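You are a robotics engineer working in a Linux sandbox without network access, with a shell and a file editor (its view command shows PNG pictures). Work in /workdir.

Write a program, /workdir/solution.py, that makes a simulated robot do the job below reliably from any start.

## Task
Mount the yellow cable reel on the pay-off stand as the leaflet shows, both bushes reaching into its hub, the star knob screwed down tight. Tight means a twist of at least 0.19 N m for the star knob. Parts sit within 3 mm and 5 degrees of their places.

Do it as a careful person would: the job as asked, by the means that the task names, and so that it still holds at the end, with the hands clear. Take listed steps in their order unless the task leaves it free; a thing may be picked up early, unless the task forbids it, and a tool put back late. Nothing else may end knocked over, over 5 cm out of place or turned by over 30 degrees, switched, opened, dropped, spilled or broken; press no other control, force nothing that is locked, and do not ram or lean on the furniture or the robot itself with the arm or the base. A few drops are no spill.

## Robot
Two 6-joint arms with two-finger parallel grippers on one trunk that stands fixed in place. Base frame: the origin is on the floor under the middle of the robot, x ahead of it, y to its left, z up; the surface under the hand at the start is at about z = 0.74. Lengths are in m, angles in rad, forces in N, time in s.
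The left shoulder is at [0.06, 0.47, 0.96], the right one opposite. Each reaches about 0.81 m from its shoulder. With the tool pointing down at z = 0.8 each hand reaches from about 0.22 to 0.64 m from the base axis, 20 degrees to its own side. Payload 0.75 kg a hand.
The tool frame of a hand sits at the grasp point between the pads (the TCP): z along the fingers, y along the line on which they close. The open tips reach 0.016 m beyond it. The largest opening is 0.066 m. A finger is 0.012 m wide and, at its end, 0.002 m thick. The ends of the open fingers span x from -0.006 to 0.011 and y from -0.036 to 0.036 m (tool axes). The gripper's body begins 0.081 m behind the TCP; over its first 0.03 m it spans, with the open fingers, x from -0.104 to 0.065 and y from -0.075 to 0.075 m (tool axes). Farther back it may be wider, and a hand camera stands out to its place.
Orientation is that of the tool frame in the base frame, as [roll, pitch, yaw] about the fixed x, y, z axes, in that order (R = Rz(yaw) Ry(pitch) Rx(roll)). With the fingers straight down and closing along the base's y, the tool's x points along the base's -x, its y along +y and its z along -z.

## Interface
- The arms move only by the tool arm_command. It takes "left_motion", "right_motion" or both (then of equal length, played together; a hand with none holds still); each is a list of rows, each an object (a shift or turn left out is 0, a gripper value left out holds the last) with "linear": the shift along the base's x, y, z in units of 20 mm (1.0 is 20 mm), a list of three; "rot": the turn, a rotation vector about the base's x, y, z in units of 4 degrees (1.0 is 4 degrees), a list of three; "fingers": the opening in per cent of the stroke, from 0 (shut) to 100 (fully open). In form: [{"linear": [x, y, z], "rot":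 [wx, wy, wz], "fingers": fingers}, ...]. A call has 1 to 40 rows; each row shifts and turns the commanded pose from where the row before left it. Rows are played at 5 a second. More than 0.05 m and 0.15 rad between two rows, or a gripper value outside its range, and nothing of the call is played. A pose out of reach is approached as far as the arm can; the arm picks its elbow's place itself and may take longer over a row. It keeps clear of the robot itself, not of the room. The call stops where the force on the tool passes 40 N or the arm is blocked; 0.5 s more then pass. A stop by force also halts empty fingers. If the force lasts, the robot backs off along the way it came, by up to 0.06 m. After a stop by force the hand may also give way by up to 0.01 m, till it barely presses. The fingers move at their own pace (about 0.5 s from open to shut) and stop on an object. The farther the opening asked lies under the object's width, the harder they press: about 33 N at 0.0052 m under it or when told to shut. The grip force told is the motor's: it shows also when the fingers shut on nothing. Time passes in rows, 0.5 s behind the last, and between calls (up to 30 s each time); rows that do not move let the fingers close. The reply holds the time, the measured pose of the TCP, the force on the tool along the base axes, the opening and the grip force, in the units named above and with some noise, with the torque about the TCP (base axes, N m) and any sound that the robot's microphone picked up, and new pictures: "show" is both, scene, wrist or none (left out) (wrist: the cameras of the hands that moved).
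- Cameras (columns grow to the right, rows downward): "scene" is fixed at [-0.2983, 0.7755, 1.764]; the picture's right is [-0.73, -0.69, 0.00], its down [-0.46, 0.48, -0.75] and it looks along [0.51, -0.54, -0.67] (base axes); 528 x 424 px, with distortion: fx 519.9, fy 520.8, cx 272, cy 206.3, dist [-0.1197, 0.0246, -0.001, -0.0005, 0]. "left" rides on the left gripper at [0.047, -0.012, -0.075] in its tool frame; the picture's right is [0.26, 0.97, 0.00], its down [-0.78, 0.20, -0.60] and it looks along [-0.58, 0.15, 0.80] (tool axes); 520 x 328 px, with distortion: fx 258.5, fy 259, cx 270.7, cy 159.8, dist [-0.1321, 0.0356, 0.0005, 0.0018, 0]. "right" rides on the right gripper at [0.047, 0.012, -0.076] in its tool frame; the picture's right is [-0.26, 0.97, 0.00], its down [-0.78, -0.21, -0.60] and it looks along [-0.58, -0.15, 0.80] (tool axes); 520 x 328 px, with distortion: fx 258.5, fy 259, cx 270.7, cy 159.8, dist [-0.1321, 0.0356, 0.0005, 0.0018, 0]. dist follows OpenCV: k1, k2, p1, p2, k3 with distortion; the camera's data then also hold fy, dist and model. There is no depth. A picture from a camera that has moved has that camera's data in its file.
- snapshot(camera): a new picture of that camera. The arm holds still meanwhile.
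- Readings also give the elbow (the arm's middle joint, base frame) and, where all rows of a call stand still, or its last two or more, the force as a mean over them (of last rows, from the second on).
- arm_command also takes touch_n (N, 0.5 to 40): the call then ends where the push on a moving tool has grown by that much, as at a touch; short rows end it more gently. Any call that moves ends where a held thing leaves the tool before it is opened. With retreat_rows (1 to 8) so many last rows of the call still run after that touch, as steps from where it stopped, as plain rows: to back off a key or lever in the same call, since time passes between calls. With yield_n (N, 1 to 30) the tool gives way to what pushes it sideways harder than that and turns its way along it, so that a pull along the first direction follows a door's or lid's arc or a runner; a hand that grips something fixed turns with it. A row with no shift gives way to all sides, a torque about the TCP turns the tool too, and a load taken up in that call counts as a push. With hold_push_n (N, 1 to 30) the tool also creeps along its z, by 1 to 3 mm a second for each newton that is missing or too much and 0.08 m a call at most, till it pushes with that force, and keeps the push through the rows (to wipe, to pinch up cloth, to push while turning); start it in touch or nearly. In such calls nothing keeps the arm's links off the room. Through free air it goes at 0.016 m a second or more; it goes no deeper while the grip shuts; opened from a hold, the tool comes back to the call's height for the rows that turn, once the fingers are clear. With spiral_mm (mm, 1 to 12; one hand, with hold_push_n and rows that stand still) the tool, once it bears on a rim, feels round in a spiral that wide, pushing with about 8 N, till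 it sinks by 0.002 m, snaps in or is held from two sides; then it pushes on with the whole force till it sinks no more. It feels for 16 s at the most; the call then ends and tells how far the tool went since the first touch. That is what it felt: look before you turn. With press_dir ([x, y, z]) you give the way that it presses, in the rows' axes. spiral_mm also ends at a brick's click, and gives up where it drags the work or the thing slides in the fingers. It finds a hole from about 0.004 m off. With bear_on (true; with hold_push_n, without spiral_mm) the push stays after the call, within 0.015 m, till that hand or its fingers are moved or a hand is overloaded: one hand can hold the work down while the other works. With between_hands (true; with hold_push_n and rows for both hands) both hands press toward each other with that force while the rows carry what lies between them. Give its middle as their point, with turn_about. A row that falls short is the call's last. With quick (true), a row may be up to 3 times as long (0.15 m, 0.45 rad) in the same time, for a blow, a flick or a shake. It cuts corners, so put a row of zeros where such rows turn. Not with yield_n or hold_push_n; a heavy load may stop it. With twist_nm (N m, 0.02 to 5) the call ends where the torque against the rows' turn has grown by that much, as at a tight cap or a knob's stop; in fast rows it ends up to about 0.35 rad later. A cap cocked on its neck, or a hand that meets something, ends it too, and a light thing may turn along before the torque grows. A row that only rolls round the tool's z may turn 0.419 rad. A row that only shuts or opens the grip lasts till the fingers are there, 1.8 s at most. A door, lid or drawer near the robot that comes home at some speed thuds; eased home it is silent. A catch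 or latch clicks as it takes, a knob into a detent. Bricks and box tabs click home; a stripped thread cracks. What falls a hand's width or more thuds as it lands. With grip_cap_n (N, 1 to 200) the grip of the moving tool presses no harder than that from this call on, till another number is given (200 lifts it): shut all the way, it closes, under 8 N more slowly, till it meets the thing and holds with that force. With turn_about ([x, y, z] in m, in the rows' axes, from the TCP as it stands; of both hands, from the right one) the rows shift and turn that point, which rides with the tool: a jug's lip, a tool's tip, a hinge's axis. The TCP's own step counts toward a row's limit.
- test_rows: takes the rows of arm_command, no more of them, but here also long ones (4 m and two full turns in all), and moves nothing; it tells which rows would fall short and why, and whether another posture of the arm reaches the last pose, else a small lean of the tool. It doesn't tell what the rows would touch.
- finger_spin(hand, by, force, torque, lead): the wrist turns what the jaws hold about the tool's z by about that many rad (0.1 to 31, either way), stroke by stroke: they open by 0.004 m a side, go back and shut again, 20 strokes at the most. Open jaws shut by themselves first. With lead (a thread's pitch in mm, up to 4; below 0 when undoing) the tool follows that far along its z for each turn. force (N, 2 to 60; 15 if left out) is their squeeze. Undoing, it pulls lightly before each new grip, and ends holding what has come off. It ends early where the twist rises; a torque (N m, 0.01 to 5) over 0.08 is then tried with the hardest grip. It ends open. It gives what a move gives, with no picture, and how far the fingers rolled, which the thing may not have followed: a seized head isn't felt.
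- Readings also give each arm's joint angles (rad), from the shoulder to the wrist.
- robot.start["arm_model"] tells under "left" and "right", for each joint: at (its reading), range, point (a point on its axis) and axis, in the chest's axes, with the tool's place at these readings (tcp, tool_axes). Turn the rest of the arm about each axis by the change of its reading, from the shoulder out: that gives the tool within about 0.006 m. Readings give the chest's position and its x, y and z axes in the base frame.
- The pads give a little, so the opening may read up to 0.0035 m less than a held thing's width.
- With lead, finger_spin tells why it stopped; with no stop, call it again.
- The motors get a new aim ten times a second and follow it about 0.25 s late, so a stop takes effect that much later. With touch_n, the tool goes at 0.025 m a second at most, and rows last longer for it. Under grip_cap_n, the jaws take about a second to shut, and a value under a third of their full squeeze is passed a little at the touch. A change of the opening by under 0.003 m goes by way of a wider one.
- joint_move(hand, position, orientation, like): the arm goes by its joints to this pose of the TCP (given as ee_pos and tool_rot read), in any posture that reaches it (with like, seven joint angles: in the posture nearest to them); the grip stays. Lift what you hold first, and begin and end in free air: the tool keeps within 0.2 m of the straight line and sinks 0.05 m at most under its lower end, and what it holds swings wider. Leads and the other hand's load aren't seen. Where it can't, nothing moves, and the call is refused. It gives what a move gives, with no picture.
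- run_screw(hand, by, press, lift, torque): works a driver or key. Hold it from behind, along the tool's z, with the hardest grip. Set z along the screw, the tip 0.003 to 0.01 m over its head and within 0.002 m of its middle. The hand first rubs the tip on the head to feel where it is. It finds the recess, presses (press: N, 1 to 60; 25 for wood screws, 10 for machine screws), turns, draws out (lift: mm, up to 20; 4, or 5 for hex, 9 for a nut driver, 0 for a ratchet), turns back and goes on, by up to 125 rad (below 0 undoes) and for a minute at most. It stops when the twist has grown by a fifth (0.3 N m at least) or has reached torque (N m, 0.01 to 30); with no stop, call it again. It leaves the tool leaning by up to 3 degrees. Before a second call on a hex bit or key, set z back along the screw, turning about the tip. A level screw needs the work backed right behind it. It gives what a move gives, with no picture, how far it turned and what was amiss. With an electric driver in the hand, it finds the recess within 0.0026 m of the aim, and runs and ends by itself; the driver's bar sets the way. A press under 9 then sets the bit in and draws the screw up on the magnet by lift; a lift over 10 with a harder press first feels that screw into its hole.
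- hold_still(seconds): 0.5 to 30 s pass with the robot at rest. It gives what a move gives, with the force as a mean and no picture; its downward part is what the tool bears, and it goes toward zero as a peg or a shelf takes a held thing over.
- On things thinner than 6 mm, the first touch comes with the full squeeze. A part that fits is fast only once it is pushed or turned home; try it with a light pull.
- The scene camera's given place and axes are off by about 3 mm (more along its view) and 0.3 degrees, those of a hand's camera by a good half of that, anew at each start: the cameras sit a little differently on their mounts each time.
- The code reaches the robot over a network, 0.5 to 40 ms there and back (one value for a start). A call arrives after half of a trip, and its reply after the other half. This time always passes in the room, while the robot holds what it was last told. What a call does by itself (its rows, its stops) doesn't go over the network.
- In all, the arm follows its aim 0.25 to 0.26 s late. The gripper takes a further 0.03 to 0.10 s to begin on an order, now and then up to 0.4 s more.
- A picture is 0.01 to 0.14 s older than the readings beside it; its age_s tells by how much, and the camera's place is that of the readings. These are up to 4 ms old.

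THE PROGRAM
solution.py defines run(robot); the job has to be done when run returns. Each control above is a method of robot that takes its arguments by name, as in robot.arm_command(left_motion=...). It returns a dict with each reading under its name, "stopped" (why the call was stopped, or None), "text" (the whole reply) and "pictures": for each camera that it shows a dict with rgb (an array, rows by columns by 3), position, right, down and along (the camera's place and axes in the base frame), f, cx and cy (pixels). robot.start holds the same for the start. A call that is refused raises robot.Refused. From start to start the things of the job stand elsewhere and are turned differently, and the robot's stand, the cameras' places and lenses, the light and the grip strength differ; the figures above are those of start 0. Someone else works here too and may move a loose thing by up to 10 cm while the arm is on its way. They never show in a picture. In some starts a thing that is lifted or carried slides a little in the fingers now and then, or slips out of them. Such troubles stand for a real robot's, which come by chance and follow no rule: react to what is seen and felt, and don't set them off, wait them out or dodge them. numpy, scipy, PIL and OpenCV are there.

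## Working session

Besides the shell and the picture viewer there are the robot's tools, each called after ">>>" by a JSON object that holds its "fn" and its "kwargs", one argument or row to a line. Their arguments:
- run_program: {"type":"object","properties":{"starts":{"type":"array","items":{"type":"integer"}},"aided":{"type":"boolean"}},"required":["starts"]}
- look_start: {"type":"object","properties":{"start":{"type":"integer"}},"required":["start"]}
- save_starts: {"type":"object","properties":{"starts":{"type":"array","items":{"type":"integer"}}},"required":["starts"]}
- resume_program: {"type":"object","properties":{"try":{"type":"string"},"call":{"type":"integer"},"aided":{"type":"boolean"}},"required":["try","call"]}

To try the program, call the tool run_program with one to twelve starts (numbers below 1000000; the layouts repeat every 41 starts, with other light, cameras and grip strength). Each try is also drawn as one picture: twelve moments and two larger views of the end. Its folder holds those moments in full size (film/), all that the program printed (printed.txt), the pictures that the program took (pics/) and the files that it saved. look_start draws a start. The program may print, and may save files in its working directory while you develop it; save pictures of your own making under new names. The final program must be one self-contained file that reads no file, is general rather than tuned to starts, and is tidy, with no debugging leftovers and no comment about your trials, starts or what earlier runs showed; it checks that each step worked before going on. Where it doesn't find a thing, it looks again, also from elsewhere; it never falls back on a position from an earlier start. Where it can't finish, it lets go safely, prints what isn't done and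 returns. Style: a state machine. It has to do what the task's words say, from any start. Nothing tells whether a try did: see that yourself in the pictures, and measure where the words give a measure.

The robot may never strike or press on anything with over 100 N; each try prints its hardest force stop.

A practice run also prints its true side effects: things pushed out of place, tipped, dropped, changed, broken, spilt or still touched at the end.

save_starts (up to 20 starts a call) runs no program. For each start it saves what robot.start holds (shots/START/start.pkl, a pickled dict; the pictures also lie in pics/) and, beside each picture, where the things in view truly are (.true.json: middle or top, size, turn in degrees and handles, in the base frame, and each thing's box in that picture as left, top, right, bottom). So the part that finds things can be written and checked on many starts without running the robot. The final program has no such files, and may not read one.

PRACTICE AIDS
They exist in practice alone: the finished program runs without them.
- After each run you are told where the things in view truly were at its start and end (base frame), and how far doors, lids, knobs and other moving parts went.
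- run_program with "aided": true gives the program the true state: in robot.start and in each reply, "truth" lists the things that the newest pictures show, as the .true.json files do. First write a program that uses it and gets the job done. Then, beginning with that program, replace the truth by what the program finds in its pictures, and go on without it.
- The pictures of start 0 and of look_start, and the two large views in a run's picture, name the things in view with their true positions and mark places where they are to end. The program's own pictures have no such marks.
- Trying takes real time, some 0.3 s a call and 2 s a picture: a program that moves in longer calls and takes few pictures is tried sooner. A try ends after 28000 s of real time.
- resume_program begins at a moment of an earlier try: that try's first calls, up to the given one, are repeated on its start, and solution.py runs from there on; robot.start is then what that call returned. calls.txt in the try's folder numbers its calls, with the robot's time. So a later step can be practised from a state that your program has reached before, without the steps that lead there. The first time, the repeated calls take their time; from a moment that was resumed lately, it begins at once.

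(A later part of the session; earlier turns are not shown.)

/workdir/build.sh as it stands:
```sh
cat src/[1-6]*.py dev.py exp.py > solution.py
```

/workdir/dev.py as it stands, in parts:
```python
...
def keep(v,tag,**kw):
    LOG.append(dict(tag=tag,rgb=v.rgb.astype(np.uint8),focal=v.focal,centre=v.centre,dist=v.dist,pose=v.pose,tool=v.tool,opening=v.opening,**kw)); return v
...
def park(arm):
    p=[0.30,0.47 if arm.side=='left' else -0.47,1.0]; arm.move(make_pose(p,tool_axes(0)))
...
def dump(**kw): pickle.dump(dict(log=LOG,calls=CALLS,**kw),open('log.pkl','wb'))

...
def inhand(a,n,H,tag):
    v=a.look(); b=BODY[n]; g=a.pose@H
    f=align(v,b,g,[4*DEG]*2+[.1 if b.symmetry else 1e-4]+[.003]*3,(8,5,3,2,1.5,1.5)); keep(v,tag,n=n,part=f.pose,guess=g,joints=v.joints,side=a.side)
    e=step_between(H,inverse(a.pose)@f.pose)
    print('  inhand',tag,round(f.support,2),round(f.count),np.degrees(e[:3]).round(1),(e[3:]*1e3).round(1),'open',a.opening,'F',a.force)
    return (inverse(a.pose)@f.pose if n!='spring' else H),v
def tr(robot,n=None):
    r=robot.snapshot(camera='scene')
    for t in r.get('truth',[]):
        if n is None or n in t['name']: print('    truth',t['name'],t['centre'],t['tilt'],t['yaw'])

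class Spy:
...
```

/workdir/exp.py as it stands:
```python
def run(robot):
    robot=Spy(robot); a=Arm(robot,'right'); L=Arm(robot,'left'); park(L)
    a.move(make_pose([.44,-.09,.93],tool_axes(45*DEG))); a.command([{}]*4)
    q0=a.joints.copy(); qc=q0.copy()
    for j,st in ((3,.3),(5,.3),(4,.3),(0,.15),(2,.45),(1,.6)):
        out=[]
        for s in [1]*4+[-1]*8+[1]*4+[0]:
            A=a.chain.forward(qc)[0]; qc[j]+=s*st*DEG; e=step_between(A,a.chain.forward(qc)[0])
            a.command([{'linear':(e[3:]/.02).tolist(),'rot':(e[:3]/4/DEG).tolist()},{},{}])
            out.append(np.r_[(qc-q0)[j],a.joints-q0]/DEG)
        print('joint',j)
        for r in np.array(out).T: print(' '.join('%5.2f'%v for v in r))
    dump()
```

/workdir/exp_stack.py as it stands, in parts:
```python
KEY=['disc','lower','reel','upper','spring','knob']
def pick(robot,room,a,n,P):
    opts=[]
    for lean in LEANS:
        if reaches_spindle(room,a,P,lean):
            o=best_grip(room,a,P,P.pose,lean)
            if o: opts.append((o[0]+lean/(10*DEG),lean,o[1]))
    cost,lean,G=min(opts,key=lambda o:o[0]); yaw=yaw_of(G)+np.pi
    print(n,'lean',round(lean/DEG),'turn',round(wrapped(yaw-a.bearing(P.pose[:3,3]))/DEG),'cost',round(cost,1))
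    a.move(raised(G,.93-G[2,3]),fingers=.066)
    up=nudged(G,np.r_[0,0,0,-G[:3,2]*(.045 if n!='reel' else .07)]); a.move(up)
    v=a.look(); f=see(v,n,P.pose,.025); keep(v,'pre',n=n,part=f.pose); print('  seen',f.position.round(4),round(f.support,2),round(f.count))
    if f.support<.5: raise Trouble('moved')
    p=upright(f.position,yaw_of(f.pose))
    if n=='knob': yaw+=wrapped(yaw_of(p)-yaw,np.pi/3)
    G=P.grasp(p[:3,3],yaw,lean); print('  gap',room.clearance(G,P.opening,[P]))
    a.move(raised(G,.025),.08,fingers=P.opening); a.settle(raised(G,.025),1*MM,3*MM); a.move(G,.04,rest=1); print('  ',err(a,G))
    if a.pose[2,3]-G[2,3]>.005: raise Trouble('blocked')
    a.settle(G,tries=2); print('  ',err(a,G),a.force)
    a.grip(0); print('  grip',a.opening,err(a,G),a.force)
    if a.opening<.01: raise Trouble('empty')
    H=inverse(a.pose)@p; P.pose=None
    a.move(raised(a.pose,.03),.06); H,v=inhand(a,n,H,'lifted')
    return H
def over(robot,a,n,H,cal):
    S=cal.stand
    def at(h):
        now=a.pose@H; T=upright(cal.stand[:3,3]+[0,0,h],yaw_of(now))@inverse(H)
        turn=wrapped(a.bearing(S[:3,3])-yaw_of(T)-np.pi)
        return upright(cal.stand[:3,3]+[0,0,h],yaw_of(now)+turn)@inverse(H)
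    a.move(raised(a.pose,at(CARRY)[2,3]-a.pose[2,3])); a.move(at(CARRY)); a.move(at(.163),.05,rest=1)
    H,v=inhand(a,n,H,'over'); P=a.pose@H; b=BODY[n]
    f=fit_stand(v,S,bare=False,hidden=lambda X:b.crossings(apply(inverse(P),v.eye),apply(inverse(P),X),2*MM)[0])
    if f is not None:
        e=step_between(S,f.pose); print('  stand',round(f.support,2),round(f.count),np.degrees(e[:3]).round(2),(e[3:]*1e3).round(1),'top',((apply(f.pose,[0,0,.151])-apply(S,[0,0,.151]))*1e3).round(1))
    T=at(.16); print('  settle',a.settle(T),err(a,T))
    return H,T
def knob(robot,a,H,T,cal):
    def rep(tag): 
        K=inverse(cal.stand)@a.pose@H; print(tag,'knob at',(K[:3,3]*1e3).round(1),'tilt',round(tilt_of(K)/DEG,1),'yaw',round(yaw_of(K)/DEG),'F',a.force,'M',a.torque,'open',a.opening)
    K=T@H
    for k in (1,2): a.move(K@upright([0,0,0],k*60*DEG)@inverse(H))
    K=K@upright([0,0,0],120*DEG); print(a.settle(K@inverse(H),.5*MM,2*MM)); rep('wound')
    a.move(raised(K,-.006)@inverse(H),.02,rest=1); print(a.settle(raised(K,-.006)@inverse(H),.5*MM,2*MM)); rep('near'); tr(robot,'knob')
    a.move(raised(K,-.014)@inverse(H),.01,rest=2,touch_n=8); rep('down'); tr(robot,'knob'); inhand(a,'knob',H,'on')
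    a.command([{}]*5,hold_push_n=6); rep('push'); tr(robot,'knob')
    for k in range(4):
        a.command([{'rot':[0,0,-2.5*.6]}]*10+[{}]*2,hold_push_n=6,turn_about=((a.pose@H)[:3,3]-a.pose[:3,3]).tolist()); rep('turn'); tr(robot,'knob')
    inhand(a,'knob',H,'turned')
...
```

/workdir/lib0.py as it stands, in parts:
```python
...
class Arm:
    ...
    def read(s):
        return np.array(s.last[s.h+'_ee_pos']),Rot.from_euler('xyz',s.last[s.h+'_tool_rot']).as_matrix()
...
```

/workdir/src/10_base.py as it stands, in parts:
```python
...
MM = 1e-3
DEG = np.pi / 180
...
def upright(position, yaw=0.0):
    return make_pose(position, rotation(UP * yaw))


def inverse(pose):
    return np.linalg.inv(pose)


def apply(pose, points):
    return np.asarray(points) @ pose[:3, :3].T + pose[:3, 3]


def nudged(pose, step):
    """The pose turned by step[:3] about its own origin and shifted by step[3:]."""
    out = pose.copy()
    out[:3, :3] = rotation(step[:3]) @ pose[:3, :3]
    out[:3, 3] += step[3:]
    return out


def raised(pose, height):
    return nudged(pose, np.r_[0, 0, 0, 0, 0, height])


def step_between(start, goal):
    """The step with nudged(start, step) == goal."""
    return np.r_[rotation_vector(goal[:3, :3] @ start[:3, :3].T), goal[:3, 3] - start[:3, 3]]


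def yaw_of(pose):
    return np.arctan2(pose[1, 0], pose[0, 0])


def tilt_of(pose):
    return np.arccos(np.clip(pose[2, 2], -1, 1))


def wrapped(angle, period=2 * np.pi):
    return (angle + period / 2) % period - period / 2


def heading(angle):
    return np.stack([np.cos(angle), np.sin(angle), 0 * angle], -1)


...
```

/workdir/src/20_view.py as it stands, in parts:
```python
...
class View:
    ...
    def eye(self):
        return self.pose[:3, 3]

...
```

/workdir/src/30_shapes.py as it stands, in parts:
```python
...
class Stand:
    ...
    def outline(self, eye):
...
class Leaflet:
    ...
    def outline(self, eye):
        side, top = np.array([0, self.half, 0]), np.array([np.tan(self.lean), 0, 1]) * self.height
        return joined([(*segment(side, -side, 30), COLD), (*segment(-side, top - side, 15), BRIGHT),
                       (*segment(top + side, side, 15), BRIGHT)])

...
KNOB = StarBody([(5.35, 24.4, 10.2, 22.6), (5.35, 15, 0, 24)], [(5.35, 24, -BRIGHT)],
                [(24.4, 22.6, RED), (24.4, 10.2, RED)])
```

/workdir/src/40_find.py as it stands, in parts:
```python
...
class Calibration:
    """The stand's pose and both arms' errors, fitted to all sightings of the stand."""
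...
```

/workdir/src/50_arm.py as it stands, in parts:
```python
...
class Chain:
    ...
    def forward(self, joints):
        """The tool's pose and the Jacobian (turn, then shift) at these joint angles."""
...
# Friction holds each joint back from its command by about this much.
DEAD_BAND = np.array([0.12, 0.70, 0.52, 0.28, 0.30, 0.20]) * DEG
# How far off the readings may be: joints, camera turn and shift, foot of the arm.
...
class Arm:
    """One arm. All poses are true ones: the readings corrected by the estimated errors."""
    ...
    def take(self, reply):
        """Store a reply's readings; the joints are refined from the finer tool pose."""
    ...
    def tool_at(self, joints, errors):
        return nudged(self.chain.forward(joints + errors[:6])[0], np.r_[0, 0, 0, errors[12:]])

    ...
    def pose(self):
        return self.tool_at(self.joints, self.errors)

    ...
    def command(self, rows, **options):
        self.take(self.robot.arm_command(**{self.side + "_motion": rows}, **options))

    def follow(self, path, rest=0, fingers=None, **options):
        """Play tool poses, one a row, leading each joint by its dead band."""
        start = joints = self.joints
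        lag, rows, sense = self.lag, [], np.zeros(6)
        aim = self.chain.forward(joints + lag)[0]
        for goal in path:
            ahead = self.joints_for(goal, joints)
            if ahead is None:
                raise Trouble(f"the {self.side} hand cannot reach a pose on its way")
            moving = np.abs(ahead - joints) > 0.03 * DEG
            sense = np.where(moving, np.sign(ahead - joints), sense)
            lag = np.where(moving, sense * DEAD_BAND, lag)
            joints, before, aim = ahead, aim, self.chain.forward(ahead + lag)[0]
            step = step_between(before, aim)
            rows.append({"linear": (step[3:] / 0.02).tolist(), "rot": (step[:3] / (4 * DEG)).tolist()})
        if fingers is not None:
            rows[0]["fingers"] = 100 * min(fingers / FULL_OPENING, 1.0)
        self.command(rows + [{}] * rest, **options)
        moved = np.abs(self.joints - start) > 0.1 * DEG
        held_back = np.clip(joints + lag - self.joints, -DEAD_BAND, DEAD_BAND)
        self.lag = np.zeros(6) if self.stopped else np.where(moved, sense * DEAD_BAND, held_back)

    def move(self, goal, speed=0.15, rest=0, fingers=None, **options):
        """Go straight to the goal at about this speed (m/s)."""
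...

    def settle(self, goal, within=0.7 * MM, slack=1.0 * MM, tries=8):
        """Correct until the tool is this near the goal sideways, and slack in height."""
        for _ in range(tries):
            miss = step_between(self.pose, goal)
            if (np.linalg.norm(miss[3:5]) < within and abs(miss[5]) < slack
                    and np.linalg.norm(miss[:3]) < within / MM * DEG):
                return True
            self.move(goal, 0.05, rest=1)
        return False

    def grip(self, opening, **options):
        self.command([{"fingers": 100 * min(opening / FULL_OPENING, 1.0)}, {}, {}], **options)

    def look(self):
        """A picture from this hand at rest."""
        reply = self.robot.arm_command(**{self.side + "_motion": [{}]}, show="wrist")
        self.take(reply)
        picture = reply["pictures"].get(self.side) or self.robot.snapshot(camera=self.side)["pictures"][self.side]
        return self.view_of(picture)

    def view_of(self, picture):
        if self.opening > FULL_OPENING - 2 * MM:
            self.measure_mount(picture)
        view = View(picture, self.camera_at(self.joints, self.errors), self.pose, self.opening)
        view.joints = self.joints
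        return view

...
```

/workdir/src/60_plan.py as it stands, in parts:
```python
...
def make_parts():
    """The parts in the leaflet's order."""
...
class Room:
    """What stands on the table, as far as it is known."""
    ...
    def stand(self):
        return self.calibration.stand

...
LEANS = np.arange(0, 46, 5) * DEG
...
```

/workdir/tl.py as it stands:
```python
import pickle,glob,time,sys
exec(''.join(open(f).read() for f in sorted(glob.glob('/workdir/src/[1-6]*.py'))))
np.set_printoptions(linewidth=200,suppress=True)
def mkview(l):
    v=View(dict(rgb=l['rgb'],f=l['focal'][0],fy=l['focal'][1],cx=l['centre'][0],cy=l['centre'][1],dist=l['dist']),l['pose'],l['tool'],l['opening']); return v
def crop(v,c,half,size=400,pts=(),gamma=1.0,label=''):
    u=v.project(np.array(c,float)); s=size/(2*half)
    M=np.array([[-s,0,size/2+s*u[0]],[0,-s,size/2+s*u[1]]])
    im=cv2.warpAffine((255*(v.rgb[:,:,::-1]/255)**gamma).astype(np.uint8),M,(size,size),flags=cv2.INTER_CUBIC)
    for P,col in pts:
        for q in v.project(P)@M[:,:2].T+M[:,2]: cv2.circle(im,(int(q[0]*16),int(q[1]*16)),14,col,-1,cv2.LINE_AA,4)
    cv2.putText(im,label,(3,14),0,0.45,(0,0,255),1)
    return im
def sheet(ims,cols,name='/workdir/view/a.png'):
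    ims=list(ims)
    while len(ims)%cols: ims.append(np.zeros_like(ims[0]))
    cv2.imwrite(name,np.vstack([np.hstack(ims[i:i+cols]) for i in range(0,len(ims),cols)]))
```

```bash
cd /workdir; sed -n 88,140p runs/013_start16/calls.txt | cut -c1-150; sed -n 1,75p runs/013_start16/printed.txt; python3 -c "
import pickle,json,glob
s=pickle.load(open('shots/16/start.pkl','rb')); print(s.keys()); print(s['text'])
print(json.load(open(glob.glob('shots/16/pics/*scene*.true.json')[0])))"
```

```text
88 136.0 s arm_command
89 136.8 s arm_command
90 138.2 s arm_command
91 139.9 s arm_command
92 141.5 s arm_command
93 142.2 s arm_command
94 145.8 s arm_command
95 145.8 s snapshot
96 149.0 s arm_command
97 150.2 s arm_command
98 150.9 s arm_command
99 152.6 s arm_command
100 153.5 s arm_command
101 154.5 s arm_command
102 155.4 s arm_command
103 156.4 s arm_command
104 157.9 s arm_command
105 158.9 s arm_command
106 159.8 s arm_command
107 161.2 s arm_command
108 162.3 s arm_command
109 163.1 s arm_command
110 164.7 s arm_command
111 167.5 s arm_command
112 168.5 s arm_command
113 169.3 s arm_command
114 170.3 s arm_command
115 171.2 s arm_command
116 172.2 s arm_command
117 173.1 s arm_command
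118 174.3 s arm_command
119 175.2 s arm_command
120 176.2 s arm_command
121 177.1 s arm_command
122 178.5 s arm_command
123 180.7 s arm_command
124 182.3 s arm_command
125 184.1 s arm_command
126 186.4 s arm_command
127 188.2 s arm_command
128 189.8 s arm_command
129 191.4 s arm_command
130 192.2 s arm_command
131 193.6 s arm_command
132 194.9 s arm_command
133 196.2 s arm_command
134 197.0 s arm_command
135 201.7 s arm_command
136 201.8 s snapshot
137 206.5 s arm_command
138 207.8 s arm_command
139 208.6 s arm_command
140 209.6 s arm_command
l 10 0.9 155 [ 2.98 -1.92 -0.7 ] [ 10.2  -8.3 -15.4] [-0.  -0.6 -0.4  3.3 -0.1  0.3] [ 0.4423 -0.0883]
l 10 0.79 147 [ 0.39  0.85 -0.19] [-1.8  0.4  6.4] [-0.   0.1 -0.2  3.2 -2.  -0. ] [ 0.448  -0.0922]
l 10 0.86 167 [-0.66  0.45 -0.31] [-3.   1.  -0.8] [-0.  -0.1  0.3  2.9 -2.1 -0.4] [ 0.4462 -0.0904]
l 5 0.89 133 [-0.45 -0.61  0.03] [-0.8  0.6 -0.1] [-0.  -0.1  0.5  3.  -2.2 -0.5] [ 0.4457 -0.0901]
l 25 0.88 144 [-0.38 -0.7   0.06] [-0.7  0.4 -1.7] [-0.   0.   0.1  3.  -2.  -0.5] [ 0.4457 -0.0905]
l 10 0.85 129 [-0.27 -0.23 -0.07] [-0.6  0.8  0.4] [-0.   0.   0.2  3.  -2.  -0.6] [ 0.4456 -0.0902]
r 10 0.88 157 [ 4.79  2.13 -0.18] [-1.4  0.5  3.6] [ 0.9 -0.3  0.  -4.8  1.9 -2.1] [ 0.4444 -0.0905]
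r 0 0.9 172 [-0.2   0.77  0.06] [-1.5 -0.9  4.3] [ 0.7  0.6 -0.3 -5.1  0.7 -2.7] [ 0.4506 -0.0862]
r 0 0.9 150 [-0.23 -0.2   0.03] [-1.2 -3.5 -0.7] [ 0.8 -0.2  0.9 -4.8  0.2 -2.3] [ 0.4468 -0.0892]
r -15 0.94 151 [-0.01 -0.07  0.18] [1.4 0.1 1.3] [ 0.6  0.1  0.4 -4.7  0.5 -2.7] [ 0.4489 -0.0882]
r 25 0.8 134 [ 0.08 -0.03 -0.27] [ 1.1  0.5 -0.3] [ 0.7  0.2  0.5 -4.8  0.3 -2.6] [ 0.4487 -0.0881]
r 0 0.93 129 [ 0.21 -0.25  0.07] [-0.7 -0.9  0.4] [ 0.7  0.2  0.4 -4.8  0.4 -2.6] [ 0.4486 -0.0883]
disc lean 5 turn -50 cost 3.8
  seen [ 0.319  -0.0979  0.7392] 0.97 101
  gap 0.01631615911816945
   rot [ 0.41 -0.55 -0.26] pos [2.3 1.7 3.7]
   rot [ 0.16 -0.23  0.36] pos [ 0.6  1.6 -0.1] [-2.4 -4.2  2. ]
  grip 0.0533 rot [ 0.3  -0.42 -0.14] pos [ 1.7  3.  -0.5] [-4.  -5.6  1.5]
  inhand lifted 0.93 86 [-0.1 -0.6  0. ] [-1.   2.2  0.1] open 0.0533 F [-0.6 -0.2 -4.1]
  inhand over 0.92 85 [ 0.3  0.3 -0. ] [ 0.1  0.1 -0. ] open 0.0533 F [9.5 8.3 0.6]
  settle False rot [ 0.39 -0.22 -0.37] pos [0.6 1.1 0.8]
  down 0.145 rot [ 0.06 -0.04  0.34] pos [-0.2 -1.5  3.3] [0.7 1.3 3.7]
  down 0.13 rot [-0.04 -0.05 -0.24] pos [ 0.1 -1.6 -0.3] [ 1.6 -0.3  2.6]
  down 0.115 rot [-0.06  0.13  0.31] pos [-0.5 -0.4  0.7] [1.2 1.1 1.6]
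  down 0.1 rot [-0.21 -0.06 -0.1 ] pos [ 0.3 -0.4 -1. ] [1.8 0.4 2.6]
  down 0.08 rot [ 0.33  0.04 -0.05] pos [-0.8 -0.3  1.6] [1.3 0.3 1.9]
  down 0.06 rot [-0.51  0.08  0.16] pos [-0.6 -0.9 -1.8] [-1.4 -0.6  1.7]
  down 0.058 rot [ 0.07 -0.12 -0.07] pos [-0.6 -0.1 -1.8] [ 7.8  6.8 -2.1]
  inhand down 0.8 74 [-0.  -0.4  0. ] [-0.1 -0.   0. ] open 0.0533 F [ 7.2  7.  -1.7]
    truth cork brake disc [0.447, -0.08, 0.764] 0 -176.0
lower lean 0 turn 30 cost 2.8
  seen [ 0.3628 -0.2168  0.7389] 0.8 124
  gap 0.0175768475458726
   rot [0.07 0.04 0.04] pos [-1.9  1.   0.3]
   rot [-0.11 -0.07 -0.02] pos [-0.4 -0.1 -0.4] [ 4.9  4.2 -3.1]
  grip 0.0274 rot [-0.05 -0.1  -0.13] pos [-0.9  0.4 -0.3] [3.8 4.  0.7]
  inhand lifted 0.77 88 [-0.2 -0.9  0. ] [-0.1  0.5 -0.7] open 0.0274 F [-0.8  0.1 -4.3]
  inhand over 0.81 93 [0.3 0.4 0. ] [ 0.1 -0.1  0.2] open 0.0274 F [-4.8 -4.4 -1.1]
  settle True rot [-0.06  0.17  0.03] pos [0.3 0.2 0.3]
  down 0.145 rot [-0.14 -0.59  0.08] pos [ 2.6 -1.8  1.5] [8.8 8.6 0.6]
  down 0.13 rot [ 0.39  0.14 -0.27] pos [-1.1 -0.3  0.9] [3.3 3.2 2.5]
  down 0.115 rot [-0.12 -0.44  0.35] pos [-0.7 -1.2  0.8] [-6.  -4.8 -0.9]
  down 0.1 rot [-0.04  0.27 -0.36] pos [ 0.  -0.1  1. ] [1.7 0.  2.5]
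  down 0.08 rot [-0.11 -0.15  0.15] pos [-0.4 -0.9 -3.3] [3.7 3.6 1.3]
  down 0.06 rot [-0.19  0.44 -0.22] pos [-0.5 -0.7  1.2] [-3.5 -4.1  1.2]
  down 0.049 rot [ 0.02 -0.34  0.27] pos [-0.2 -0.4  1.8] [0.9 0.1 3.1]
  inhand down 0.64 74 [ 0.2 -1.   0. ] [-0.1  0.1 -0.7] open 0.0274 F [1.3 0.3 2.6]
    truth flanged bush [0.447, -0.08, 0.781] 0 93.0
    truth flanged bush [0.562, -0.182, 0.752] 180 -67.0
reel lean 35 turn -20 cost 6.0
  seen [0.5069 0.2163 0.7406] 0.97 204
  gap 0.07344458301571122
   rot [ 0.23 -0.25 -0.14] pos [-1.7  0.4 -0.4]
   rot [-0.23 -0.01  0.06] pos [-1.1 -0.5 -0.9] [ 5.8 -3.  -1.9]
  grip 0.0378 rot [-0.04  0.23  0.18] pos [-1.3  0.4 -0.9] [ 3.2 -2.3  0.2]
  inhand lifted 0.86 100 [ 0.1  0.  -0.1] [ 0.6 -1.3 -0.9] open 0.0375 F [  0.6  -0.7 -10.3]
  inhand over 0.75 87 [-0.3  0.1  0.2] [ 0.3  0.7 -0.5] open 0.0375 F [ 4.  -7.3 -3.9]
  settle False rot [ 0.4  -0.03  0.  ] pos [-0.2  0.8 -5.6]
  down 0.145 rot [-0.21  0.37  0.02] pos [-1.4 -0.5  0.6] [ 13.6 -20.3  -5.2]
  down 0.13 rot [ 0.12 -0.34  0.06] pos [-0.1  1.5  1. ] [  8.3 -10.8  -4.4]
  down 0.115 rot [-0.68  0.15  0.16] pos [-2.   0.9  4.7] [ 6.7 -8.3 -4.3]
  down 0.1 rot [-0.74 -1.05 -0.3 ] pos [ 0.1  0.7 14.2] [ 0.1  0.1 -2.3]
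  down 0.08 rot [-0.59  0.22  0.33] pos [-0.9  0.4  2.1] [ 0.6 -0.6 -1.9]
  down 0.06 rot [ 0.04 -0.16 -0.12] pos [0.6 0.6 0.6] [ 0.4 -0.5 -2. ]
  down 0.045 rot [-0.48 -0.18  0.12] pos [1.3 0.3 8.3] [-5.1  7.7  3.7]
  down 0.036 rot [-1.2  -0.82  0.55] pos [ 3.3 -1.9 16.5] [-9.8 13.4 15. ]
  inhand down 0.55 62 [-1.4  2.3  1. ] [ 0.1  2.6 -0.3] open 0.0375 F [-9.4 14.3 15. ]
    truth yellow cable reel [0.45, -0.083, 0.825] 4 99.0
upper lean 15 turn 80 cost 8.6
  seen [ 0.5615 -0.1918  0.7383] 0.99 102
  gap 0.009194320230515684
   rot [ 0.46 -0.48  0.23] pos [ 0.4 -0.4  2.3]
   rot [-0.33  0.3  -0.44] pos [ 0.2 -0.5 -0.6] [-10.8  -5.9   1.5]
  grip 0.0508 rot [-0.56  0.21 -0.58] pos [ 1.4  0.3 -0.7] [4.9 1.6 2.2]
  inhand lifted 0.84 76 [ 0.6 -0.1 -0.2] [-0.5 -2.   0.2] open 0.0508 F [ 4.4  1.9 -3.9]
dict_keys(['stopped', 'text', 't', 'left_ee_pos', 'left_tool_rot', 'left_ft_force', 'left_torque', 'left_gripper_width', 'left_finger_force', 'left_joint angles', 'left_elbow', 'right_ee_pos', 'right_tool_rot', 'right_ft_force', 'right_torque', 'right_gripper_width', 'right_finger_force', 'right_joint angles', 'right_elbow', 'chest position', 'chest axes', 'pictures', 'arm_model'])
t: 0.0
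left_ee_pos: [0.2861, 0.0365, 1.0436]
left_tool_rot: [3.126, -0.009, 3.136]
left_ft_force: [-0.7, 1.4, 0.3]
left_torque: [-0.07, -0.05, 0.02]
left_gripper_width: 0.0663
left_finger_force: 0.0
left_joint angles: [1.089, 0.501, 0.0, 0.906, 0.002, 1.752, 1.084]
left_elbow: [0.1535, 0.2956, 1.1988]
right_ee_pos: [0.2764, -0.22, 1.1622]
right_tool_rot: [-3.131, -0.009, -3.138]
right_ft_force: [0.6, -0.3, -0.3]
right_torque: [0.0, 0.02, 0.0]
right_gripper_width: 0.0661
right_finger_force: 0.0
right_joint angles: [0.857, -0.028, 0.0, 1.258, 0.002, 1.927, 0.852]
right_elbow: [0.0936, -0.4337, 1.2618]
chest position: [0.0, 0.0, 0.96]
chest axes: [[1.0, -0.0002, 0.0], [0.0002, 1.0, 0.0], [0.0, 0.0, 1.0]]
{'time_s': 0.0, 'things': [{'name': 'cork brake disc', 'centre': [0.318, -0.091, 0.744], 'size': [0.056, 0.056, 0.009], 'yaw': 145.0, 'tilt': 0, 'foot_top_z': [0.74, 0.749], 'box': [248, 240, 272, 262]}, {'name': 'flanged bush', 'centre': [0.364, -0.21, 0.752], 'size': [0.052, 0.052, 0.024], 'yaw': 118.0, 'tilt': 0, 'foot_top_z': [0.74, 0.764], 'box': [284, 277, 306, 299]}, {'name': 'yellow cable reel', 'centre': [0.503, 0.22, 0.773], 'size': [0.164, 0.164, 0.066], 'yaw': 104.0, 'tilt': 0, 'foot_top_z': [0.74, 0.806], 'box': [268, 106, 318, 165]}, {'name': 'flanged bush', 'centre': [0.562, -0.182, 0.752], 'size': [0.052, 0.052, 0.024], 'yaw': -67.0, 'tilt': 180, 'foot_top_z': [0.74, 0.764], 'box': [358, 240, 380, 261]}, {'name': 'brake spring', 'centre': [0.42, -0.375, 0.751], 'size': [0.028, 0.027, 0.022], 'yaw': 136.0, 'tilt': 0, 'foot_top_z': [0.74, 0.762], 'box': [340, 340, 354, 355]}, {'name': 'star knob', 'centre': [0.508, -0.278, 0.752], 'size': [0.049, 0.049, 0.024], 'yaw': -96.0, 'tilt': 0, 'foot_top_z': [0.74, 0.764], 'box': [355, 283, 377, 304]}]}
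```

```bash
cd /workdir; cat > t9.py <<'E'
from tl import *
D=pickle.load(open('runs/013_start16/log.pkl','rb')); ims=[]
for l in D['log']:
    if l.get('n')=='knob':
        v=mkview(l); P=l['part']; pts=apply(P,KNOB.outline(apply(inverse(P),v.eye))[0])
        ims.append(crop(v,apply(P,[0,0,.012]),90,500,[(pts,(0,255,0))],.7,l['tag']))
sheet(ims,3)
E
python3 t9.py
```

```text
(no output)
```

View /workdir/view/a.png

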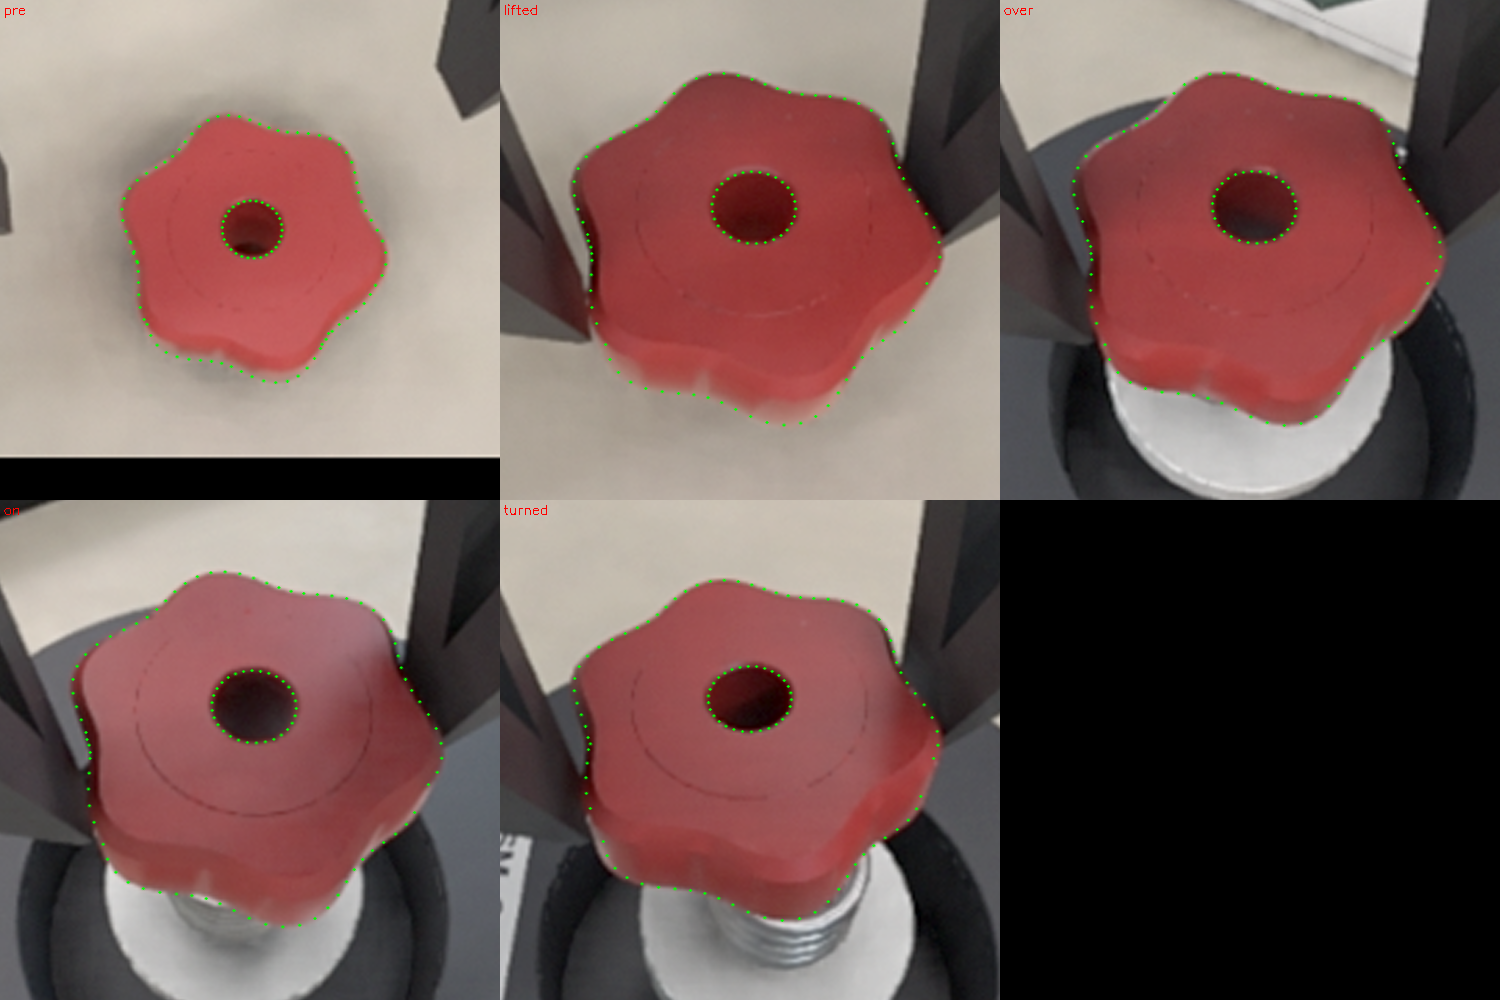

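```bash
cd /workdir; python3 - <<'E'
s=open('src/50_arm.py').read()
s=s.replace("DEAD_BAND = np.array([0.12, 0.70, 0.52, 0.28, 0.30, 0.20]) * DEG","DEAD_BAND = np.array([0.10, 0.75, 0.40, 0.12, 0.15, 0.14]) * DEG")
s=s.replace("""        moved = np.abs(self.joints - start) > 0.1 * DEG
""","""        moved = np.abs(self.joints - start) > 0.1 * DEG
        sense = np.where(sense == 0, np.sign(self.joints - start), sense)
""")
a=s.index("    def settle(");b=s.index("    def grip(")
s=s[:a]+'''    def settle(self, goal, within=0.8 * MM, slack=2 * MM, held=np.eye(4), tries=6):
        """Correct until the tool, or the pose held in it, is this near its goal sideways.

        The shoulder and the elbow stick most, so they are left alone where the rest will do.
        """
        allowed = np.r_[[1.2 * DEG] * 3, within, within, slack]
        for _ in range(tries + 1):
            now = self.pose
            miss = step_between(now @ held, goal @ held) / allowed
            near = max(np.linalg.norm(miss[:3]), np.linalg.norm(miss[3:5]), abs(miss[5])) < 1
            if near or _ == tries:
                return near
            jacobian = self.chain.forward(self.joints + self.errors[:6])[1]
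            jacobian[3:] += np.cross(jacobian[:3].T, now[:3, :3] @ held[:3, 3]).T
            jacobian = jacobian / allowed[:, None]
            for free in ([0, 3, 4, 5], [0, 2, 3, 4, 5], [0, 1, 2, 3, 4, 5]):
                weight = np.array([1, 1, 1, 3, 3, 1])
                change = np.zeros(6)
                change[free] = np.linalg.lstsq(jacobian[:, free] * weight[:, None], miss * weight, rcond=None)[0]
                if np.abs(miss - jacobian @ change).max() < 0.6:
                    break
            self.follow([self.tool_at(self.joints + 0.8 * change, self.errors)], rest=1)

'''+s[b:]
open('src/50_arm.py','w').write(s)
E
cat >> dev.py <<'E'
def restore(robot,run,s):
    class Rb: start=pickle.load(open(f'/workdir/shots/{s}/start.pkl','rb'))
    D=pickle.load(open(f'/workdir/runs/{run}/log.pkl','rb')); A=[]
    for h,e in zip(('left','right'),D['errors']):
        a=Arm(Rb,h); a.view_of(Rb.start['pictures'][h]); a.robot=robot; a.errors=e; a.take(robot.hold_still(seconds=.5)); A.append(a)
    cal=Calibration(A); cal.stand=D['stand']
    return A[0],A[1],cal,D
E
python3 - <<'E'
s=open('/workdir/exp_stack.py').read()
s=s[:s.index('def knob(')]
s=s.replace("if n=='knob': yaw+=wrapped(yaw_of(p)-yaw,np.pi/3)","if n=='knob': yaw+=wrapped(yaw_of(p)+30*DEG-yaw,np.pi/3)")
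s=s.replace("a.settle(G,tries=2)","a.settle(G,1*MM,1*MM,tries=2)").replace("a.settle(T),err","a.settle(T,slack=.003,held=H),err")
s+='''
def rep(a,H,cal,tag):
    K=inverse(cal.stand)@a.pose@H; print(tag,'at',(K[:3,3]*1e3).round(1),'tilt',round(tilt_of(K)/DEG,1),'yaw',round(yaw_of(K)/DEG),'F',a.force,'M',a.torque,'open',a.opening,'call',a.robot.n)
def run(robot):
  robot=Spy(robot); robot.n=95; L,R,cal,D=restore(robot,'013_start16',16); TT=D['truth']; parts=make_parts(); room=Room(cal,parts)
  room.leaflet=upright([.652,0,.74]); H=None
  for n,P in zip(KEY,parts): P.pose=upright([TT[n][0],TT[n][1]-.005,.74],-66*DEG)
  for P in parts[:2]: P.pose=raised(cal.stand,P.seat)
  try:
    for n,P in list(zip(KEY,parts))[2:]:
        a=L if n=='reel' else R
        H=pick(robot,room,a,n,P); H,T=over(robot,a,n,H,cal); rep(a,H,cal,'over'); tr(robot,P.name.split()[-1])
        if n=='knob': break
        low=P.seat+.002 if n!='reel' else .058
        G=raised(T,.14-.16); a.move(G,.02,rest=1); rep(a,H,cal,'in')
        G=raised(T,low-.16); a.move(G,.04,rest=1,touch_n=20); rep(a,H,cal,'low')
        if n=='reel':
            a.settle(G,held=H); rep(a,H,cal,'settled'); tr(robot,'reel')
            G=nudged(G,np.r_[0,0,0,.003,-.002,0]); a.settle(G,held=H); rep(a,H,cal,'offset'); tr(robot,'reel')
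            a.command([{}]*5,hold_push_n=8,spiral_mm=6,press_dir=[0,0,-1]); rep(a,H,cal,'spiral'); tr(robot,'reel')
        H,v=inhand(a,n,H,'down')
        a.grip(min(.066,a.opening+.014)); a.move(raised(a.pose,.74+.18-a.pose[2,3]),.1); a.grip(.066); keep(a.look(),'after',n=n); 
        if n=='reel': park(a)
        tr(robot,P.name.split()[-1]); P.pose=raised(cal.stand,P.seat)
  except Trouble as e: print('trouble',e)
  finally: dump(stand=cal.stand,truth=TT,errors=[L.errors,R.errors],H=H)
'''
open('/workdir/exp.py','w').write(s)
E
sh build.sh
```

```text
(no output)
```

>>> {"fn": "resume_program", "kwargs": {
  "try": "013_start16",
  "call": 95,
  "aided": true
}}

```text
start 16: the program ran to its end; ended at 302 s after 115 calls; force stops 1, the hardest at 40 N; side effects: payoff knob is still touched; picture: runs/015_start16/film.png
truly, at the start (base frame, m): cork brake disc middle [0.318, -0.091, 0.744], turned 145.0 degrees; flanged bush middle [0.364, -0.21, 0.752], turned 118.0 degrees; yellow cable reel middle [0.503, 0.22, 0.773], turned 104.0 degrees; flanged bush middle [0.562, -0.182, 0.752], turned -67.0 degrees; brake spring middle [0.42, -0.375, 0.751], turned 136.0 degrees; star knob middle [0.508, -0.278, 0.752], turned -96.0 degrees
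truly, at the end (base frame, m): yellow cable reel middle [0.449, -0.074, 0.825], turned 97.0 degrees; flanged bush middle [0.447, -0.08, 0.871], turned -120.0 degrees; brake spring middle [0.45, -0.079, 0.893], turned -99.0 degrees; star knob middle [0.447, -0.08, 0.917], turned -75.0 degrees; pay-off leaflet middle [0.749, 0.003, 0.873], turned -91.0 degrees
-0.1  0. ] [ 0.1 -0.1 -0.1] open 0.0508 F [7.7 7.8 0.2]
  settle True rot [ 0.4  -0.1   0.02] pos [-0.2 -0.3  1.2]
over at [ -0.1  -0.1 161.2] tilt 0.4 yaw -130 F [ 7.   7.4 -1.3] M [-0.16  0.06  0.  ] open 0.0508 call 153
    truth flanged bush [0.447, -0.079, 0.914] 180 -131.0
in at [ -0.8  -0.9 141.2] tilt 0.5 yaw -130 F [1.4 1.2 2.1] M [-0.14  0.13  0.04] open 0.0508 call 155
   [stop 156] stopped in row 7 (right hand): the force on the tool changed by as much as was asked; the commanded pose now lies on the row's line, as far along as the tool got
low at [  0.6   0.4 117.6] tilt 0.7 yaw -130 F [-3.  -3.4 -2.2] M [ 0.17 -0.19  0.01] open 0.0509 call 156
  inhand down 0.88 79 [ 1.8  5.2 -0.5] [ 1.8 -0.5 -1.6] open 0.0509 F [-2.5 -2.9 -3.2]
    truth flanged bush [0.447, -0.08, 0.871] 176 -131.0
spring lean 0 turn 0 cost 2.0
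  seen [ 0.4168 -0.3839  0.7396] 0.72 40
  gap 0.07724308330031267
   rot [ 0.31 -0.47  0.21] pos [0.4 0.7 2.4]
   rot [ 0.13 -0.07 -0.31] pos [-0.   0.4 -0.6] [-3.  -0.4  1.7]
  grip 0.0266 rot [ 0.08 -0.13 -0.19] pos [ 0.3  0.4 -0.8] [-3.4 -1.5  2.7]
  inhand lifted 0.73 25 [-0.7 -0.1  0. ] [-2.4 -0.2  4.6] open 0.0266 F [ 0.   0.4 -3.4]
  inhand over 0.2 7 [ 0.8  1.3 -0. ] [-1.3  0.5  0.2] open 0.0266 F [-1.2 -0.7 -2.5]
  settle True rot [-0.14  0.17  0.04] pos [-0.2 -0.   0.5]
over at [ -0.3  -0.1 160.5] tilt 0.2 yaw -35 F [7.  6.1 0.7] M [-0.16  0.1   0.03] open 0.0266 call 179
    truth brake spring [0.447, -0.079, 0.911] 0 166.0
in at [ -0.6   1.  142.6] tilt 0.4 yaw -35 F [ 4.4  3.8 13. ] M [-0.34  0.11 -0.01] open 0.0267 call 181
low at [  2.9   4.3 136.3] tilt 2.1 yaw -34 F [-0.9 -0.5 21.6] M [-0.41  0.11  0.05] open 0.0261 call 182
  inhand down 0.13 4 [ 1.1  0.9 -0. ] [-0.5  1.7  0.6] open 0.0261 F [-1.3 -0.8 22.9]
    truth brake spring [0.449, -0.076, 0.893] 4 160.0
knob lean 0 turn -29 cost 2.7
  seen [ 0.5059 -0.2879  0.7387] 0.88 94
  gap 0.04496793462133837
   rot [ 0.01 -0.24  0.01] pos [0.5 0.3 0.5]
   rot [ 0.01 -0.24  0.01] pos [0.5 0.3 0.5] [2.2 0.6 2.6]
  grip 0.048 rot [ 0.01 -0.08 -0.45] pos [ 0.3 -0.7  0.4] [-3.2 -0.7  3.2]
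  inhand lifted 0.91 84 [-0.2 -0.1  0.5] [ 0.1 -1.3  0.2] open 0.048 F [ 1.5  0.6 -3.7]
  inhand over 0.84 79 [-0.5  1.  -0.2] [ 0.2  0.4 -0.2] open 0.048 F [-0.4  0.1  4.8]
  settle False rot [ 0.46 -0.42 -0.04] pos [ 0.6 -0.2  3.8]
over at [  0.8   0.  163.7] tilt 0.6 yaw -45 F [ 6.   4.9 19.4] M [-0.28  0.2  -0.02] open 0.048 call 209
    truth star knob [0.447, -0.08, 0.917] 2 -75.0
```

```bash
cd /workdir; head -40 runs/015_start16/printed.txt; grep -n -A22 spiral_mm runs/015_start16/replies.txt | cut -c1-400
```

```text
reel lean 35 turn -20 cost 6.0
  seen [0.5071 0.2158 0.7405] 0.99 207
  gap 0.07339482016248111
   rot [-0.09 -0.06  0.03] pos [-0.9 -0.2  0.4]
   rot [-0.09 -0.06  0.03] pos [-0.9 -0.2  0.4] [ 0.7 -0.7  2.7]
  grip 0.0376 rot [-0.09 -0.05  0.2 ] pos [-0.6  0.1  0.2] [-0.9  0.2  4.8]
  inhand lifted 0.8 94 [ 0.  -0.2  0. ] [ 0.1 -0.8 -0.7] open 0.0376 F [  0.1  -1.1 -10.5]
  inhand over 0.85 99 [-0.1 -0.2  0. ] [-0.5  0.2  0.9] open 0.0376 F [ 11.  -15.7  -4.6]
   [stop 115] stopped in row 2 (left hand): the force on the tool passed its limit at 40 N (the readings are from after the stop); the commanded pose is now the measured one
  settle True rot [ 0.71  0.6  -0.07] pos [ 0.9 -1.3 -2.6]
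over at [  0.3  -0.5 157.4] tilt 0.9 yaw -71 F [ 3.9 -4.5 -2.5] M [0.15 0.08 0.  ] open 0.0376 call 116
    truth yellow cable reel [0.448, -0.081, 0.931] 1 99.0
in at [ -3.    3.9 122.4] tilt 2.1 yaw -71 F [ 13.9 -20.3  -5.6] M [0.11 0.14 0.  ] open 0.0376 call 118
low at [-2.2  3.6 67.9] tilt 0.9 yaw -71 F [ 2.2 -5.1 -3.8] M [0.14 0.09 0.  ] open 0.0376 call 119
settled at [-0.4 -0.2 57.4] tilt 0.4 yaw -71 F [ 0.8 -1.4 -3.1] M [0.18 0.07 0.01] open 0.0376 call 122
    truth yellow cable reel [0.448, -0.081, 0.831] 0 99.0
offset at [ 2.5 -2.4 59.2] tilt 0.1 yaw -71 F [-6.5  8.2 -4.1] M [-0.1  -0.03  0.01] open 0.0376 call 126
    truth yellow cable reel [0.45, -0.084, 0.832] 0 99.0
   [128] {'the left tool went since the first touch': [-0.0039, 0.0118, -0.0002]}
spiral at [ 1.8  6.7 52.4] tilt 2.6 yaw -72 F [ 9.2 -9.9  4.1] M [0.04 0.12 0.1 ] open 0.0376 call 128
    truth yellow cable reel [0.449, -0.073, 0.826] 0 98.0
  inhand down 0.72 84 [ 0.4  2.  -0.3] [ 1.8 -0.6 -2. ] open 0.0376 F [ 9.  -9.8  4.8]
    truth yellow cable reel [0.448, -0.074, 0.826] 1 97.0
upper lean 15 turn 80 cost 8.6
  seen [ 0.5613 -0.192   0.7381] 0.98 102
  gap 0.009281025145800101
   rot [-0.03  0.14  0.1 ] pos [-1.4  0.7 -0. ]
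   rot [ 0.22 -0.06  0.04] pos [-0.3 -0.4 -1.5] [-9.4 -3.6  0.9]
  grip 0.0508 rot [ 0.06 -0.14 -0.37] pos [ 0.7 -1.2 -0.7] [-0.6  0.   0.8]
  inhand lifted 0.85 76 [ 0.6 -0.3 -0.2] [ 0.4 -0.9 -1.3] open 0.0508 F [ 0.6  1.4 -3.9]
  inhand over 0.87 78 [-0.1 -0.1  0. ] [ 0.1 -0.1 -0.1] open 0.0508 F [7.7 7.8 0.2]
  settle True rot [ 0.4  -0.1   0.02] pos [-0.2 -0.3  1.2]
over at [ -0.1  -0.1 161.2] tilt 0.4 yaw -130 F [ 7.   7.4 -1.3] M [-0.16  0.06  0.  ] open 0.0508 call 153
    truth flanged bush [0.447, -0.079, 0.914] 180 -131.0
in at [ -0.8  -0.9 141.2] tilt 0.5 yaw -130 F [1.4 1.2 2.1] M [-0.14  0.13  0.04] open 0.0508 call 155
   [stop 156] stopped in row 7 (right hand): the force on the tool changed by as much as was asked; the commanded pose now lies on the row's line, as far along as the tool got
low at [  0.6   0.4 117.6] tilt 0.7 yaw -130 F [-3.  -3.4 -2.2] M [ 0.17 -0.19  0.01] open 0.0509 call 156
  inhand down 0.88 79 [ 1.8  5.2 -0.5] [ 1.8 -0.5 -1.6] open 0.0509 F [-2.5 -2.9 -3.2]
    truth flanged bush [0.447, -0.08, 0.871] 176 -131.0
spring lean 0 turn 0 cost 2.0
579:--- 128 arm_command {'left_motion': 5, 'hold_push_n': 8, 'spiral_mm': 6, 'press_dir': [0, 0, -1]}
580-t: 202.4
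581-left_ee_pos: [0.4478, -0.0731, 0.8505]
582-left_tool_rot: [3.095, 0.616, 2.12]
583-left_ft_force: [9.2, -9.9, 4.1]
584-left_mean force: [-1.28, 0.1, 4.84]
585-left_torque: [0.04, 0.12, 0.1]
586-left_gripper_width: 0.0376
587-left_finger_force: 31.6
588-left_joint angles: [0.953, 0.867, 0.0, 1.025, -0.014, 0.632, -0.045]
589-left_elbow: [0.2123, 0.2502, 1.1093]
590-right_ee_pos: [0.2991, -0.4561, 1.013]
591-right_tool_rot: [3.061, 0.031, 3.072]
592-right_ft_force: [1.1, -0.4, -0.4]
593-right_mean force: [0.1, -0.11, 0.34]
594-right_torque: [0.03, 0.0, -0.02]
595-right_gripper_width: 0.0661
596-right_finger_force: 0.1
597-right_joint angles: [-0.007, -0.408, 0.0, 2.136, 0.079, 1.379, 0.047]
598-right_elbow: [-0.0044, -0.4713, 1.2602]
599-left joints allow a turn about the tool's z of: [2.967, -2.967]
600-the left tool went since the first touch: [-0.0039, 0.0118, -0.0002]
601-stops so far: 1, the hardest at 40 N
```

```bash
cd /workdir; python3 - <<'E'
s=open('exp.py').read()
s=s.replace("for lean in LEANS:","for lean in (LEANS if n!='reel' else [45*DEG]):")
s=s.replace("  room.leaflet=upright","  parts[2].low=.052\n  room.leaflet=upright")
a=s.index("            a.settle(G,held=H); rep(a,H,cal,'settled')"); b=s.index("        H,v=inhand(a,n,H,'down')")
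s=s[:a]+'''            for k,d in enumerate([(0,0),(-1,1),(1,-1),(-2.5,2.5),(1,2.5),(-2.5,-1),(2,-2),(4,0),(-1,4),(0,0),(-1,1),(0,0)]):
                Gk=nudged(G,np.r_[0,0,0,d[0]*MM,d[1]*MM,0]); a.move(raised(Gk,.004),.04); a.settle(Gk,held=H); rep(a,H,cal,'settled %s'%(d,)); tr(robot,'reel')
                a.command([{}]*6,hold_push_n=6,press_dir=[0,0,-1]); a.lag=np.sign(a.lag)*0; rep(a,H,cal,'  pushed'); tr(robot,'reel')
                z=(a.pose@H)[2,3]-.74
                if z>.047:
                    c=(a.pose@H)[:2,3]-cal.stand[:2,3]; pts=[c]+[r*heading(t)[:2] for r,t in zip(np.linspace(0,.004,24),np.linspace(0,4*np.pi,24))]
                    a.command([{'linear':[*((q-p)/.02).tolist(),0]} for p,q in zip(pts,pts[1:])]+[{}]*2,hold_push_n=6,press_dir=[0,0,-1]); a.lag*=0; rep(a,H,cal,'  wiggled'); tr(robot,'reel')
                    z=(a.pose@H)[2,3]-.74
                H,v=inhand(a,n,H,'down')
                if k>=9 and z<.045: break
                a.move(raised(a.pose,.012),.04)
'''+s[b:]
open('exp.py','w').write(s)
E
sh build.sh
```

```text
(no output)
```

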